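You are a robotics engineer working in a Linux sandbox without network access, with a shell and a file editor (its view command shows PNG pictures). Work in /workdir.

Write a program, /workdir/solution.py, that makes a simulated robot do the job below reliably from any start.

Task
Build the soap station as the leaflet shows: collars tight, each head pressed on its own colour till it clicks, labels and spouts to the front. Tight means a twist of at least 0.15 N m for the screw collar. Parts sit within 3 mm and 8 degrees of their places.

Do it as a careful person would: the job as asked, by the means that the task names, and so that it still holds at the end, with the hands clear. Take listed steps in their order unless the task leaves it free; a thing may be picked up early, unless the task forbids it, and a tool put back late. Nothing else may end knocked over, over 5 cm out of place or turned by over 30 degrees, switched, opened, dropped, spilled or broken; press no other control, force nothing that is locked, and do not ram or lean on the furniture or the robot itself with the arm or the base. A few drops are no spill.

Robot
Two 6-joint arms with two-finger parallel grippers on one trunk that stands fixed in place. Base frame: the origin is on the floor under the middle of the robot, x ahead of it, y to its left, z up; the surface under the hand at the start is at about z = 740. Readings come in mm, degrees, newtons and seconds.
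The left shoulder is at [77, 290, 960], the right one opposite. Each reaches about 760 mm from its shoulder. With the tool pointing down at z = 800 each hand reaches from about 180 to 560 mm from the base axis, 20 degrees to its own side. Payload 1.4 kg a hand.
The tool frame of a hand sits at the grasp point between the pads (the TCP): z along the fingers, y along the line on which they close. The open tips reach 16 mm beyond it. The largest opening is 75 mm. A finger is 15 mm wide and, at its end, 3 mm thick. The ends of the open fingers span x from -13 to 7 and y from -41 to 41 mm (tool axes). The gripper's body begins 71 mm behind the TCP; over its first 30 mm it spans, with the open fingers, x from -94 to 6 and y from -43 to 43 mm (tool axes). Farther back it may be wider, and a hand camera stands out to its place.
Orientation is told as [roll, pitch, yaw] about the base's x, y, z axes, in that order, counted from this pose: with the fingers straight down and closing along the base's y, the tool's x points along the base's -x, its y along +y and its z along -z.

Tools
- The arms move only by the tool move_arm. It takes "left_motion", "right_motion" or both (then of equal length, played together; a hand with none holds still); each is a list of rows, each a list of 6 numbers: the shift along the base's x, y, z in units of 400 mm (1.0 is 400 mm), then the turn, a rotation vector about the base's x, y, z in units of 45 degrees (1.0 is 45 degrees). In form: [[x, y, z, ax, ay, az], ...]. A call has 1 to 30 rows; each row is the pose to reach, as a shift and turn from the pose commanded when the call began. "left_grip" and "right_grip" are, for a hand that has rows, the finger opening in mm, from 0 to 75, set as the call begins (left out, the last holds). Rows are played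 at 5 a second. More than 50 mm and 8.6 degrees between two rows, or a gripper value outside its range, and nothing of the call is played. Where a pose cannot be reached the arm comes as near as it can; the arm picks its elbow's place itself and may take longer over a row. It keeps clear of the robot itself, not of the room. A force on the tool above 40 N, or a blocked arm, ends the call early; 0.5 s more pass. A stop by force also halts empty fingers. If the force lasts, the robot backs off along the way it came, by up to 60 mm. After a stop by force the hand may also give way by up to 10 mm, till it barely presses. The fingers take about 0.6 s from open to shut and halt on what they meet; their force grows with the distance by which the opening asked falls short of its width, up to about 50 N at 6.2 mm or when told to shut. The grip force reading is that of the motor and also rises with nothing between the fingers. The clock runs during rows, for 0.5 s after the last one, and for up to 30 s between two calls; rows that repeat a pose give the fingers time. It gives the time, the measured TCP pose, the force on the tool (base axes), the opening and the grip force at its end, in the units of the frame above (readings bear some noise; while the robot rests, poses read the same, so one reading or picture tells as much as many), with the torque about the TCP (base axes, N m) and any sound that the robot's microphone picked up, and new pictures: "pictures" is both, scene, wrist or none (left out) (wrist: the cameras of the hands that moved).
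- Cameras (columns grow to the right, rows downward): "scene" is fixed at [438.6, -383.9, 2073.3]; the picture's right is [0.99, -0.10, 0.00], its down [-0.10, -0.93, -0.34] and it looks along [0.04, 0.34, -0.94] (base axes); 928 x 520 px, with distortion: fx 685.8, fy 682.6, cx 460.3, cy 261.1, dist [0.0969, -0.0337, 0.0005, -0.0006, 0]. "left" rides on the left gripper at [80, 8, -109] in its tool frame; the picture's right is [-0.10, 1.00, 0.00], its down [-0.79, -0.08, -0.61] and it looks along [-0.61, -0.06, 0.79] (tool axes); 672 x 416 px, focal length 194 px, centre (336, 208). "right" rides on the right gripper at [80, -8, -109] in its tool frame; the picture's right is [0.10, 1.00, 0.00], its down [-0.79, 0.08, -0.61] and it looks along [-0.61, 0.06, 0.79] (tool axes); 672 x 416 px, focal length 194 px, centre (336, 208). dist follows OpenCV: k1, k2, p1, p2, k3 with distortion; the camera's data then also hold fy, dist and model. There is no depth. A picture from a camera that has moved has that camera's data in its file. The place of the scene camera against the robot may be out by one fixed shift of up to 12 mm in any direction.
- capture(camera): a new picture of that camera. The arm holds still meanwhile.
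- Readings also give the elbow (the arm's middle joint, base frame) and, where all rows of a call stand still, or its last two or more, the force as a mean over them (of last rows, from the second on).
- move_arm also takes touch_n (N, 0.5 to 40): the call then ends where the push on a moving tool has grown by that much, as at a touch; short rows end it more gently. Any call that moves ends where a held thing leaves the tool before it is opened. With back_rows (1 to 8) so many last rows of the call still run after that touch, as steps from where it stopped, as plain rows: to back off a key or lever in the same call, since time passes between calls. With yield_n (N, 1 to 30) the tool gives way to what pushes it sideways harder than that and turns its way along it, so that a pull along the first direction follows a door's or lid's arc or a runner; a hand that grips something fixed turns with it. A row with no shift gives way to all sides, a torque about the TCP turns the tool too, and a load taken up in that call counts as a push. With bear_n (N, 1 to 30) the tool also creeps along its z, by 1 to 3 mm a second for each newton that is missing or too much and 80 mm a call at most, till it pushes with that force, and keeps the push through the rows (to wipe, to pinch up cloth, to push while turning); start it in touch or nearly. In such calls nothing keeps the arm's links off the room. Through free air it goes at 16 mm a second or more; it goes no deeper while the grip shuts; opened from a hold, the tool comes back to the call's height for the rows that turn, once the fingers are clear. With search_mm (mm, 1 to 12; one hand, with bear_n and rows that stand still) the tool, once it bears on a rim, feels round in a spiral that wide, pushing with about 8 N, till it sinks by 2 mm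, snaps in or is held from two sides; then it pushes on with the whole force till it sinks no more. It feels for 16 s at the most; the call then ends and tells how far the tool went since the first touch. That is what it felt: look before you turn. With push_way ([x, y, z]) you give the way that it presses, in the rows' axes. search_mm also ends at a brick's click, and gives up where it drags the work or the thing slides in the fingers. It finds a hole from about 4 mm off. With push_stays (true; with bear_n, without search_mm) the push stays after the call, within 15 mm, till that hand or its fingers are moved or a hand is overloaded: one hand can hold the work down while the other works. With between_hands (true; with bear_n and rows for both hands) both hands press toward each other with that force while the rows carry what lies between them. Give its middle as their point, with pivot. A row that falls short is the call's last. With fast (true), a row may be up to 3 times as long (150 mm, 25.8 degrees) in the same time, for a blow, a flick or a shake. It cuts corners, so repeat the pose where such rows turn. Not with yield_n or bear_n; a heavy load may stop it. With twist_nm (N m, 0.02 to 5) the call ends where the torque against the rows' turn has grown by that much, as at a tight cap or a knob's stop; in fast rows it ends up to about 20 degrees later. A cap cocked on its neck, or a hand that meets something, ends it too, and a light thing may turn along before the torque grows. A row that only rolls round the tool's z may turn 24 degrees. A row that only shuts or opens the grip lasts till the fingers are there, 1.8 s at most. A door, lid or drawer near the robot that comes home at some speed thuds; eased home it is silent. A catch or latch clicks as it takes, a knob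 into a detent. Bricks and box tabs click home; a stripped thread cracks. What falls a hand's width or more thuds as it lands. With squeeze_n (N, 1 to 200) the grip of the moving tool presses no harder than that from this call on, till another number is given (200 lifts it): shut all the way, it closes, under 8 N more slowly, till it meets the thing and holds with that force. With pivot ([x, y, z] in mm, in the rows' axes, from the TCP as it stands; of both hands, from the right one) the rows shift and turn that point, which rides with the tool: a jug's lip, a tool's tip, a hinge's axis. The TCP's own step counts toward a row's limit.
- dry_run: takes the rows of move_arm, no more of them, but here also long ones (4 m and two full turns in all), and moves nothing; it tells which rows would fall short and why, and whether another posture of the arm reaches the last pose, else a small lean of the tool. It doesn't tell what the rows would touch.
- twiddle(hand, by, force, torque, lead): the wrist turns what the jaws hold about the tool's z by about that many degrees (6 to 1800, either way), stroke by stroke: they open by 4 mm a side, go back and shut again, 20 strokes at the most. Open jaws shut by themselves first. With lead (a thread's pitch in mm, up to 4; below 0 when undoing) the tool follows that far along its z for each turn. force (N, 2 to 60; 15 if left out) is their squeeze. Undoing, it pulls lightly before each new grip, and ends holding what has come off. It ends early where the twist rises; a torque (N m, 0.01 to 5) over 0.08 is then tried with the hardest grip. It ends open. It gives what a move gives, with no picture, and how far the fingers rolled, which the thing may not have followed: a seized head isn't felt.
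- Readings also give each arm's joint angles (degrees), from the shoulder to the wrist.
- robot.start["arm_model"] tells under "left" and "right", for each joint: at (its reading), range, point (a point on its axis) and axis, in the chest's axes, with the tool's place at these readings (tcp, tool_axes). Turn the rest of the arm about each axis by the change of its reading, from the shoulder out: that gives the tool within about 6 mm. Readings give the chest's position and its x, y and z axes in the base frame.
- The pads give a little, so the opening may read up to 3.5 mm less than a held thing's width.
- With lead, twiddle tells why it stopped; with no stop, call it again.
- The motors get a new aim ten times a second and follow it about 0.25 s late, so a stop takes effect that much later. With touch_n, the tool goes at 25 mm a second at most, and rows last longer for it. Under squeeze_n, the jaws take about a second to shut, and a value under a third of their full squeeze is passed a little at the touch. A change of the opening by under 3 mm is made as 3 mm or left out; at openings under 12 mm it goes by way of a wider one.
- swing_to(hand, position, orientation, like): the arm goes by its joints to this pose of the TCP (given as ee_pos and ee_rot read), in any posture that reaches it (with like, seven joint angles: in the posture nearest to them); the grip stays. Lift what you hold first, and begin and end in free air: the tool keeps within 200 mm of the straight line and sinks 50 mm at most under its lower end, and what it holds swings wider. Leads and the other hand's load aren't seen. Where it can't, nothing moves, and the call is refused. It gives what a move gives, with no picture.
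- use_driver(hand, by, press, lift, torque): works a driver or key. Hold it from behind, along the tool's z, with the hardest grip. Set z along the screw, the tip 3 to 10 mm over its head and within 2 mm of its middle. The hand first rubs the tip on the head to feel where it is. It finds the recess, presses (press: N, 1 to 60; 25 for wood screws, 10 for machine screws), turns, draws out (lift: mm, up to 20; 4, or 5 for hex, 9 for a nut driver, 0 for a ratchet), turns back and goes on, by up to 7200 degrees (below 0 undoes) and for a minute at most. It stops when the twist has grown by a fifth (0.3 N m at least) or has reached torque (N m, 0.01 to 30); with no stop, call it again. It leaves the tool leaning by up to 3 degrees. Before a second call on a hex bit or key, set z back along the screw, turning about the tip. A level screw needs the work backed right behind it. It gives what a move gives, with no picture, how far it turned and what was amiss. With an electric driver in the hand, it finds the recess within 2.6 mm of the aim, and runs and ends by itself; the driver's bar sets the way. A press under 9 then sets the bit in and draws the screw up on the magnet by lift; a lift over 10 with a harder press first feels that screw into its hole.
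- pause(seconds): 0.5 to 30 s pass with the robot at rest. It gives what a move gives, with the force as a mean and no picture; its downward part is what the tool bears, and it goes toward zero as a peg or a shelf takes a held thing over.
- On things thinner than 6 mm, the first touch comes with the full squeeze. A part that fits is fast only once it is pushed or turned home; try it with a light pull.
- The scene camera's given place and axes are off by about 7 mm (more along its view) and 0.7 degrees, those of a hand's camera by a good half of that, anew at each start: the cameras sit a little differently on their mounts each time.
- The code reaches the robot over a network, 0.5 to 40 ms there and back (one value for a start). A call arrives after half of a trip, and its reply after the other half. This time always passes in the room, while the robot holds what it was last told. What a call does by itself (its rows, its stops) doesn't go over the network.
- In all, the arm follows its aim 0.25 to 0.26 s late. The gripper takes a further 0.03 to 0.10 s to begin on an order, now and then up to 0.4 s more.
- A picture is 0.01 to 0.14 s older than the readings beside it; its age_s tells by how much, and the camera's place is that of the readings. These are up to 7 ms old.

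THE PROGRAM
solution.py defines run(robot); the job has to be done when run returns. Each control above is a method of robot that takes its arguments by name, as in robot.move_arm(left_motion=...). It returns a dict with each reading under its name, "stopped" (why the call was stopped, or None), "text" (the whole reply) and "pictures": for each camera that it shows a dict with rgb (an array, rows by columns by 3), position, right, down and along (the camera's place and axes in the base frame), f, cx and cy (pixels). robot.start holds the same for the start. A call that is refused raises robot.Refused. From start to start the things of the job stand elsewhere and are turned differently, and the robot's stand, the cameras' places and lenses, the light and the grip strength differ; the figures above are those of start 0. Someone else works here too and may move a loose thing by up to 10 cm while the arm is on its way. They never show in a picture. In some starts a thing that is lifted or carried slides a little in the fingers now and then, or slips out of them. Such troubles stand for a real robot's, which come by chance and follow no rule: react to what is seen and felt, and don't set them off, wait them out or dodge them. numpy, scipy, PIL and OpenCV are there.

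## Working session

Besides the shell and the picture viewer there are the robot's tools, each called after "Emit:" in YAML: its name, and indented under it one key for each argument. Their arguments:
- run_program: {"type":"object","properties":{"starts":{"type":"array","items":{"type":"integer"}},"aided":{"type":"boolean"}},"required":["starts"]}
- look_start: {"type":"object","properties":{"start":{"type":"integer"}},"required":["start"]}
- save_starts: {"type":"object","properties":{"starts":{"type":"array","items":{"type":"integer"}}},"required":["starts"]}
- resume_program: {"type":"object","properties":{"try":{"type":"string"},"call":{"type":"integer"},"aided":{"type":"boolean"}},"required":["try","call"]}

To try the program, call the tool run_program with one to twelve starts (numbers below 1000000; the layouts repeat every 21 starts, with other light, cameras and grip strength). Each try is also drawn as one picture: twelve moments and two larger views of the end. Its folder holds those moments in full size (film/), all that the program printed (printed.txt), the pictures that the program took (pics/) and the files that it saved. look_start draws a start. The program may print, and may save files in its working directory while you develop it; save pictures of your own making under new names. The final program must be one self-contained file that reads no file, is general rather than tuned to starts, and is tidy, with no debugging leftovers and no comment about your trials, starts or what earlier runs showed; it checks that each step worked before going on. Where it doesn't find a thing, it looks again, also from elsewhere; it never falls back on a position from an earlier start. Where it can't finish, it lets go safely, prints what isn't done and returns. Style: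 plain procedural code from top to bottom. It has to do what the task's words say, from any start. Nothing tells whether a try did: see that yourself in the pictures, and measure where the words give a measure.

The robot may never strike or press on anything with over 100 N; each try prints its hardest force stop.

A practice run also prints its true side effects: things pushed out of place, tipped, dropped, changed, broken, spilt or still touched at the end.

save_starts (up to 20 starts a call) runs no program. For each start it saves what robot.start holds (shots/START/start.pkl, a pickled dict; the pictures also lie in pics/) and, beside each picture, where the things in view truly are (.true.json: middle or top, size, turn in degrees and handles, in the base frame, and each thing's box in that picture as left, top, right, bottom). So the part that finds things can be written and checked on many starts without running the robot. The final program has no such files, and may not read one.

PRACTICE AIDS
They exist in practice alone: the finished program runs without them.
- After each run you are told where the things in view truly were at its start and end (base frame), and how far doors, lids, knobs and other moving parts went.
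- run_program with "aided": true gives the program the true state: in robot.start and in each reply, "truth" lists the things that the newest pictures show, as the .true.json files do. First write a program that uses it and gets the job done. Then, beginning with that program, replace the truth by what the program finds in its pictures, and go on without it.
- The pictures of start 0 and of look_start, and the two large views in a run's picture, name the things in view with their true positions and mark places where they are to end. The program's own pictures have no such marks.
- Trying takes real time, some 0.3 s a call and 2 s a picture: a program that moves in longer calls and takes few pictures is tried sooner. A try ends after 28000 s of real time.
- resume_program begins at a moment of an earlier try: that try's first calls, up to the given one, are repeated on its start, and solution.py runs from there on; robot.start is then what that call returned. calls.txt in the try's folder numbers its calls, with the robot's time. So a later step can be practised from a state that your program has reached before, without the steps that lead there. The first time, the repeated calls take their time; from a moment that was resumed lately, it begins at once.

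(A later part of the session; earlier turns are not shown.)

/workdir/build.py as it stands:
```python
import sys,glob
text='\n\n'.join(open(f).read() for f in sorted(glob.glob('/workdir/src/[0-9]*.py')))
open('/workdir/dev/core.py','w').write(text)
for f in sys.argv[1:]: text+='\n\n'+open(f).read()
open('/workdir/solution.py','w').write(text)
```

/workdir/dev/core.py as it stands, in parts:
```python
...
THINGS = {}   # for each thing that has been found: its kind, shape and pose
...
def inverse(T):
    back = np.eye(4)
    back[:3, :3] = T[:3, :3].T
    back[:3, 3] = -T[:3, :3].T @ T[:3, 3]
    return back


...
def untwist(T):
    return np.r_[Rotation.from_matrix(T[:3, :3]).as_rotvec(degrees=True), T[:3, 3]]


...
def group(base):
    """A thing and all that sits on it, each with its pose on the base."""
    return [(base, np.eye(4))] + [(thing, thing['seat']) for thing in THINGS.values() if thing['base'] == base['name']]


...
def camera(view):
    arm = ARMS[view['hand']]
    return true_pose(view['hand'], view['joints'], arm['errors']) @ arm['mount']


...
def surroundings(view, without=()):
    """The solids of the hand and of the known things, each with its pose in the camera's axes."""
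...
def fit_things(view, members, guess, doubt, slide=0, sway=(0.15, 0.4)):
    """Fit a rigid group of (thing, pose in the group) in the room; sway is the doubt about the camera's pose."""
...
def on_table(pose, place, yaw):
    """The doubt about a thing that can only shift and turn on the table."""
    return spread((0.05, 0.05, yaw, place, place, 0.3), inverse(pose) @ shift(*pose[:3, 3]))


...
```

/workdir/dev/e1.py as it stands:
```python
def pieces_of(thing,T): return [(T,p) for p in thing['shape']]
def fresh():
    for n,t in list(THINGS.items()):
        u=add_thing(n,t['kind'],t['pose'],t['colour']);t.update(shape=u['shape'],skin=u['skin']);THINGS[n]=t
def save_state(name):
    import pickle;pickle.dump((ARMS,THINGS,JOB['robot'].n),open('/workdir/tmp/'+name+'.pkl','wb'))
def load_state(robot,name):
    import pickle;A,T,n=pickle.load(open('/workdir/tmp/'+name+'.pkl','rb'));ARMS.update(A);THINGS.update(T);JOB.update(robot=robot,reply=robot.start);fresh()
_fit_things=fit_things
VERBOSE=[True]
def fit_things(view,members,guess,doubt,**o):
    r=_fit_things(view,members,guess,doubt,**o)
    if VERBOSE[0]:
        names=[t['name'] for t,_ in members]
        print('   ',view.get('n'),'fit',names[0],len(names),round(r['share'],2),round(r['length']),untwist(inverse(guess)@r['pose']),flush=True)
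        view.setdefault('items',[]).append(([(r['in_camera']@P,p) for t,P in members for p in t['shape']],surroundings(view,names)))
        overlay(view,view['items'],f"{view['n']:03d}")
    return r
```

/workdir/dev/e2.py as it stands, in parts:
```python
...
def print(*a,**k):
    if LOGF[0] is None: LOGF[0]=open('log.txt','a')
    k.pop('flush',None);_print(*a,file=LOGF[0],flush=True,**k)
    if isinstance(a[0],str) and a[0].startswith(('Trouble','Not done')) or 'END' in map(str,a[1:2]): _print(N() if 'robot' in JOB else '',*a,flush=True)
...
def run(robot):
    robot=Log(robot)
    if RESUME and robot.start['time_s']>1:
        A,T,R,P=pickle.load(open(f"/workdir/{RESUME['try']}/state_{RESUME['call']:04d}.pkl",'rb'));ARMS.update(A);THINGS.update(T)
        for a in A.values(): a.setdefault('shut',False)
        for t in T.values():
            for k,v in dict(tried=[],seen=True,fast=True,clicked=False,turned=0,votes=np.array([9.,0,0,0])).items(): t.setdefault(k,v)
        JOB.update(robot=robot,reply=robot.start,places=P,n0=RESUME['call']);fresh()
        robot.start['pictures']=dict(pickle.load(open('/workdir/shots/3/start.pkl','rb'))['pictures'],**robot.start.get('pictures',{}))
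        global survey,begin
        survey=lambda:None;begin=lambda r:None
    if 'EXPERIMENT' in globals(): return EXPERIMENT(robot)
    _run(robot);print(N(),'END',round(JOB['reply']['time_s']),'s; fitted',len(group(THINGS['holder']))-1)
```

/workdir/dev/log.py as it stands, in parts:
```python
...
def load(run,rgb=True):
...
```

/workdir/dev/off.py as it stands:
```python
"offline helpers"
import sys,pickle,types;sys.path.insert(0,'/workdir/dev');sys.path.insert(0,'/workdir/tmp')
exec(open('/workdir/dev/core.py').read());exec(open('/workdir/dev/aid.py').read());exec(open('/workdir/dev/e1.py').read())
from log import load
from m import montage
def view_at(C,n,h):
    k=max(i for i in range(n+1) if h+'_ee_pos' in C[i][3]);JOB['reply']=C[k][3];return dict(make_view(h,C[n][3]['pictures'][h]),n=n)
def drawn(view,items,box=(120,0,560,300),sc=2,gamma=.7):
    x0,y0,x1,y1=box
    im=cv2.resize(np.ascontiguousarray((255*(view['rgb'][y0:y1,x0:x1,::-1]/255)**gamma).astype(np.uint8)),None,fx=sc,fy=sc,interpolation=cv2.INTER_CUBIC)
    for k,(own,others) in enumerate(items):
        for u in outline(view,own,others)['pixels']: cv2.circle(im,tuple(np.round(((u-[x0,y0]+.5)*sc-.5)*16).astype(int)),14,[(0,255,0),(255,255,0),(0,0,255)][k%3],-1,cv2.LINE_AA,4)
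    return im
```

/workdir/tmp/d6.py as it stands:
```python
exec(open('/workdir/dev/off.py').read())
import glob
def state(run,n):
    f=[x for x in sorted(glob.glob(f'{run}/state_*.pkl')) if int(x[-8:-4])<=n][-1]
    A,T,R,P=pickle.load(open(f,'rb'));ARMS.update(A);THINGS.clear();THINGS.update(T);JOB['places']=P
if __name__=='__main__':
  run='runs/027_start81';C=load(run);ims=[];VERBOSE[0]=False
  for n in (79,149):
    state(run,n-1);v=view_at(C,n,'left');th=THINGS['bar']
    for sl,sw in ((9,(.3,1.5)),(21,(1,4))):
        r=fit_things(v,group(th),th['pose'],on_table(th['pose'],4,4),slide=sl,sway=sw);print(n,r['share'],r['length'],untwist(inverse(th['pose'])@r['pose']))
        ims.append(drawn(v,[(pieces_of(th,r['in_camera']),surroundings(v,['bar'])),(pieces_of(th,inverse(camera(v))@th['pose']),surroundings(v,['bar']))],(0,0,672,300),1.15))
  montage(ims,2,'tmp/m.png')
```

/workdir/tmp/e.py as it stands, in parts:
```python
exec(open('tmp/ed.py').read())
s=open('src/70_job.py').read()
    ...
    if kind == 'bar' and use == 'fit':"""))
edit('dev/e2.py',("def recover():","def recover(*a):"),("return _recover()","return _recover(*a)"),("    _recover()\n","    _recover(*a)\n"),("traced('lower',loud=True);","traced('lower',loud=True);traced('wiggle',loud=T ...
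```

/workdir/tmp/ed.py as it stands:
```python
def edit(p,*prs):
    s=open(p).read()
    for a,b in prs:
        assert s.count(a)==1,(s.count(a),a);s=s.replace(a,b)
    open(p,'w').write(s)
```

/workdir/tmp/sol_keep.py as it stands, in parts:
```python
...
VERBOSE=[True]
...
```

Emit:
resume_program:
  try: "runs/046_start250"
  call: 509
  aided: true

```text
start 250: the program crashed; ended at 801 s after 41 calls; force stops 0; side effects: station pump is still touched; picture: runs/049_start250/film.png
truly, at the start (base frame, mm): soap station holder middle [351.0, 23.0, 799.0], turned -36.0 degrees; locking bar middle [575.0, 154.0, 757.0], turned -20.0 degrees; soap bottle middle [355.0, 371.0, 799.0], turned -50.0 degrees; pump insert middle [756.0, 52.0, 808.0], turned -78.0 degrees; lotion bottle middle [424.0, 310.0, 799.0], turned 72.0 degrees; pump insert middle [768.0, -7.0, 808.0], turned -78.0 degrees; gel bottle middle [448.0, 403.0, 799.0], turned 130.0 degrees; pump insert middle [781.0, -65.0, 808.0], turned -78.0 degrees; screw collar middle [587.0, -53.0, 749.0], turned 1.0 degrees; pump head middle [345.0, 196.0, 749.0], turned -63.0 degrees; screw collar middle [564.0, -167.0, 749.0], turned -51.0 degrees; pump head middle [311.0, 280.0, 749.0], turned 87.0 degrees; screw collar middle [609.0, -264.0, 749.0], turned 114.0 degrees; pump head middle [245.0, 445.0, 749.0], turned -30.0 degrees; bar rest middle [575.0, 154.0, 746.0], turned -20.0 degrees
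truly, at the end (base frame, mm): soap station holder middle [351.0, 23.0, 799.0], turned -36.0 degrees; locking bar middle [352.0, 22.0, 848.0], turned -36.0 degrees; soap bottle middle [291.0, 68.0, 811.0], turned -36.0 degrees; pump insert middle [413.0, -23.0, 838.0], turned -70.0 degrees; lotion bottle middle [351.0, 23.0, 811.0], turned -36.0 degrees; pump insert middle [770.0, -8.0, 919.0], turned -78.0 degrees; gel bottle middle [412.0, -22.0, 811.0], turned -36.0 degrees; pump insert middle [351.0, 23.0, 838.0], turned -92.0 degrees; screw collar middle [587.0, -53.0, 749.0], turned 1.0 degrees; pump head middle [345.0, 196.0, 749.0], turned -63.0 degrees; screw collar middle [564.0, -167.0, 749.0], turned -51.0 degrees; pump head middle [311.0, 280.0, 749.0], turned 87.0 degrees; screw collar middle [609.0, -264.0, 749.0], turned 114.0 degrees; pump head middle [245.0, 445.0, 749.0], turned -30.0 degrees; pump holder middle [768.0, -6.0, 790.0], turned -78.0 degrees; bar rest middle [576.0, 154.0, 746.0], turned -20.0 degrees
Traceback (most recent call last):
  File "solution.py", line 2294, in run
    _run(robot);print(N(),'END',round(JOB['reply']['time_s']),'s; fitted',len(group(THINGS['holder']))-1)
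    ~~~~^^^^^^^
  File "solution.py", line 2141, in run
    assemble()
    ~~~~~~~~^^
  File "solution.py", line 2129, in assemble
    fit_part(kind, colour, x)
    ~~~~~~~~^^^^^^^^^^^^^^^^^
  File "solution.py", line 2106, in fit_part
    bring(kind, colour, seat)
    ~~~~~^^^^^^^^^^^^^^^^^^^^
  File "solution.py", line 2089, in bring
    put(plan['hand'], inverse(holder['pose']) @ plan['goal'])
    ~~~^^^^^^^^^^^^^^^^^^^^^^^^^^^^^^^^^^^^^^^^^^^^^^^^^^^^^^
  File "solution.py", line 1887, in put
    goal = line_up(hand, seat)
  File "solution.py", line 2254, in g
    try: return f(*a,**k)
                ~^^^^^^^^
  File "solution.py", line 1859, in line_up
    for offset in viewpoints(hand, goal):
                  ~~~~~~~~~~^^^^^^^^^^^^
  File "solution.py", line 1848, in viewpoints
    if in_sight(hand, first @ T, moved(goal, (0, 0, -12))) or leeway(hand, farther @ T) < 3:
       ~~~~~~~~^^^^^^^^^^^^^^^^^^^^^^^^^^^^^^^^^^^^^^^^^^^
  File "solution.py", line 1191, in in_sight
    view = make_view(hand, JOB['robot'].start['pictures'][hand])
                           ~~~~~~~~~~~~~~~~~~~~~~~~~~~~~~^^^^^^
KeyError: 'left'
```

```bash
cd /workdir && python - <<'EOF'
exec(open('tmp/ed.py').read())
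edit('dev/e2.py',
("""        global survey,begin
""","""        robot.start['pictures']=dict(pickle.load(open('/workdir/shots/3/start.pkl','rb'))['pictures'],**robot.start.get('pictures',{}))
        global survey,begin
"""))
EOF
cat dev/log.py | head -30; python build.py dev/aid.py dev/e1.py dev/e2.py
```

```text
import os,pickle,time,numpy as np,cv2
class Log:
    "dev wrapper: records each call and reply in calls.pkl"
    def __init__(s,robot):
        s.r=robot;s.start=robot.start;s.Refused=robot.Refused;os.makedirs('im',exist_ok=True);s.f=open('calls.pkl','wb');s.n=0
        s.dump('start',{},robot.start)
    def dump(s,name,kw,rep):
        rep=dict(rep)
        for c,p in rep.get('pictures',{}).items(): cv2.imwrite(f'im/{s.n:03d}_{c}.png',p['rgb'][:,:,::-1],[cv2.IMWRITE_PNG_COMPRESSION,1])
        rep['pictures']={c:{k:v for k,v in p.items() if k!='rgb'} for c,p in rep.get('pictures',{}).items()}
        pickle.dump((s.n,name,kw,rep),s.f);s.f.flush()
    def __getattr__(s,name):
        def f(**kw):
            rep=getattr(s.r,name)(**kw);s.n+=1;s.dump(name,kw,rep);return rep
        return f
def load(run,rgb=True):
    out=[]
    with open(run+'/calls.pkl','rb') as f:
        while True:
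            try: c=pickle.load(f)
            except EOFError: break
            if rgb:
                for cam,p in c[3]['pictures'].items():
                    im=cv2.imread(f'{run}/im/{c[0]:03d}_{cam}.png')
                    if im is not None: p['rgb']=im[:,:,::-1].copy()
            out.append(c)
    return out
```

Emit:
resume_program:
  try: "runs/046_start250"
  call: 509
  aided: true

```text
start 250: the program ran to its end; ended at 2227 s after 1010 calls; force stops 0; side effects: none; picture: runs/050_start250/film.png
truly, at the start (base frame, mm): soap station holder middle [351.0, 23.0, 799.0], turned -36.0 degrees; locking bar middle [575.0, 154.0, 757.0], turned -20.0 degrees; soap bottle middle [355.0, 371.0, 799.0], turned -50.0 degrees; pump insert middle [756.0, 52.0, 808.0], turned -78.0 degrees; lotion bottle middle [424.0, 310.0, 799.0], turned 72.0 degrees; pump insert middle [768.0, -7.0, 808.0], turned -78.0 degrees; gel bottle middle [448.0, 403.0, 799.0], turned 130.0 degrees; pump insert middle [781.0, -65.0, 808.0], turned -78.0 degrees; screw collar middle [587.0, -53.0, 749.0], turned 1.0 degrees; pump head middle [345.0, 196.0, 749.0], turned -63.0 degrees; screw collar middle [564.0, -167.0, 749.0], turned -51.0 degrees; pump head middle [311.0, 280.0, 749.0], turned 87.0 degrees; screw collar middle [609.0, -264.0, 749.0], turned 114.0 degrees; pump head middle [245.0, 445.0, 749.0], turned -30.0 degrees; bar rest middle [575.0, 154.0, 746.0], turned -20.0 degrees
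truly, at the end (base frame, mm): soap station holder middle [351.0, 23.0, 799.0], turned -36.0 degrees; locking bar middle [352.0, 23.0, 848.0], turned -36.0 degrees; soap bottle middle [291.0, 67.0, 811.0], turned -37.0 degrees; pump insert middle [413.0, -21.0, 838.0], turned -66.0 degrees; lotion bottle middle [352.0, 24.0, 811.0], turned -36.0 degrees; gel bottle middle [412.0, -22.0, 811.0], turned -36.0 degrees; pump insert middle [351.0, 24.0, 838.0], turned -89.0 degrees; screw collar middle [291.0, 67.0, 867.0], turned -2.0 degrees; pump head middle [283.0, 57.0, 901.0], turned -37.0 degrees; screw collar middle [412.0, -22.0, 867.0], turned -62.0 degrees; pump head middle [344.0, 13.0, 901.0], turned -36.0 degrees; screw collar middle [352.0, 24.0, 867.0], turned 105.0 degrees; pump head middle [405.0, -32.0, 901.0], turned -36.0 degrees; kitchen roll middle [410.0, 834.0, 855.0], turned -45.0 degrees
603 Trouble: the insert 2 does not go in
737 Trouble: the insert 2 does not go in
848 Trouble: the insert 2 does not go in
1380 Trouble: the holder is no longer where it was
1519 1519 END 2227 s; fitted 13
```

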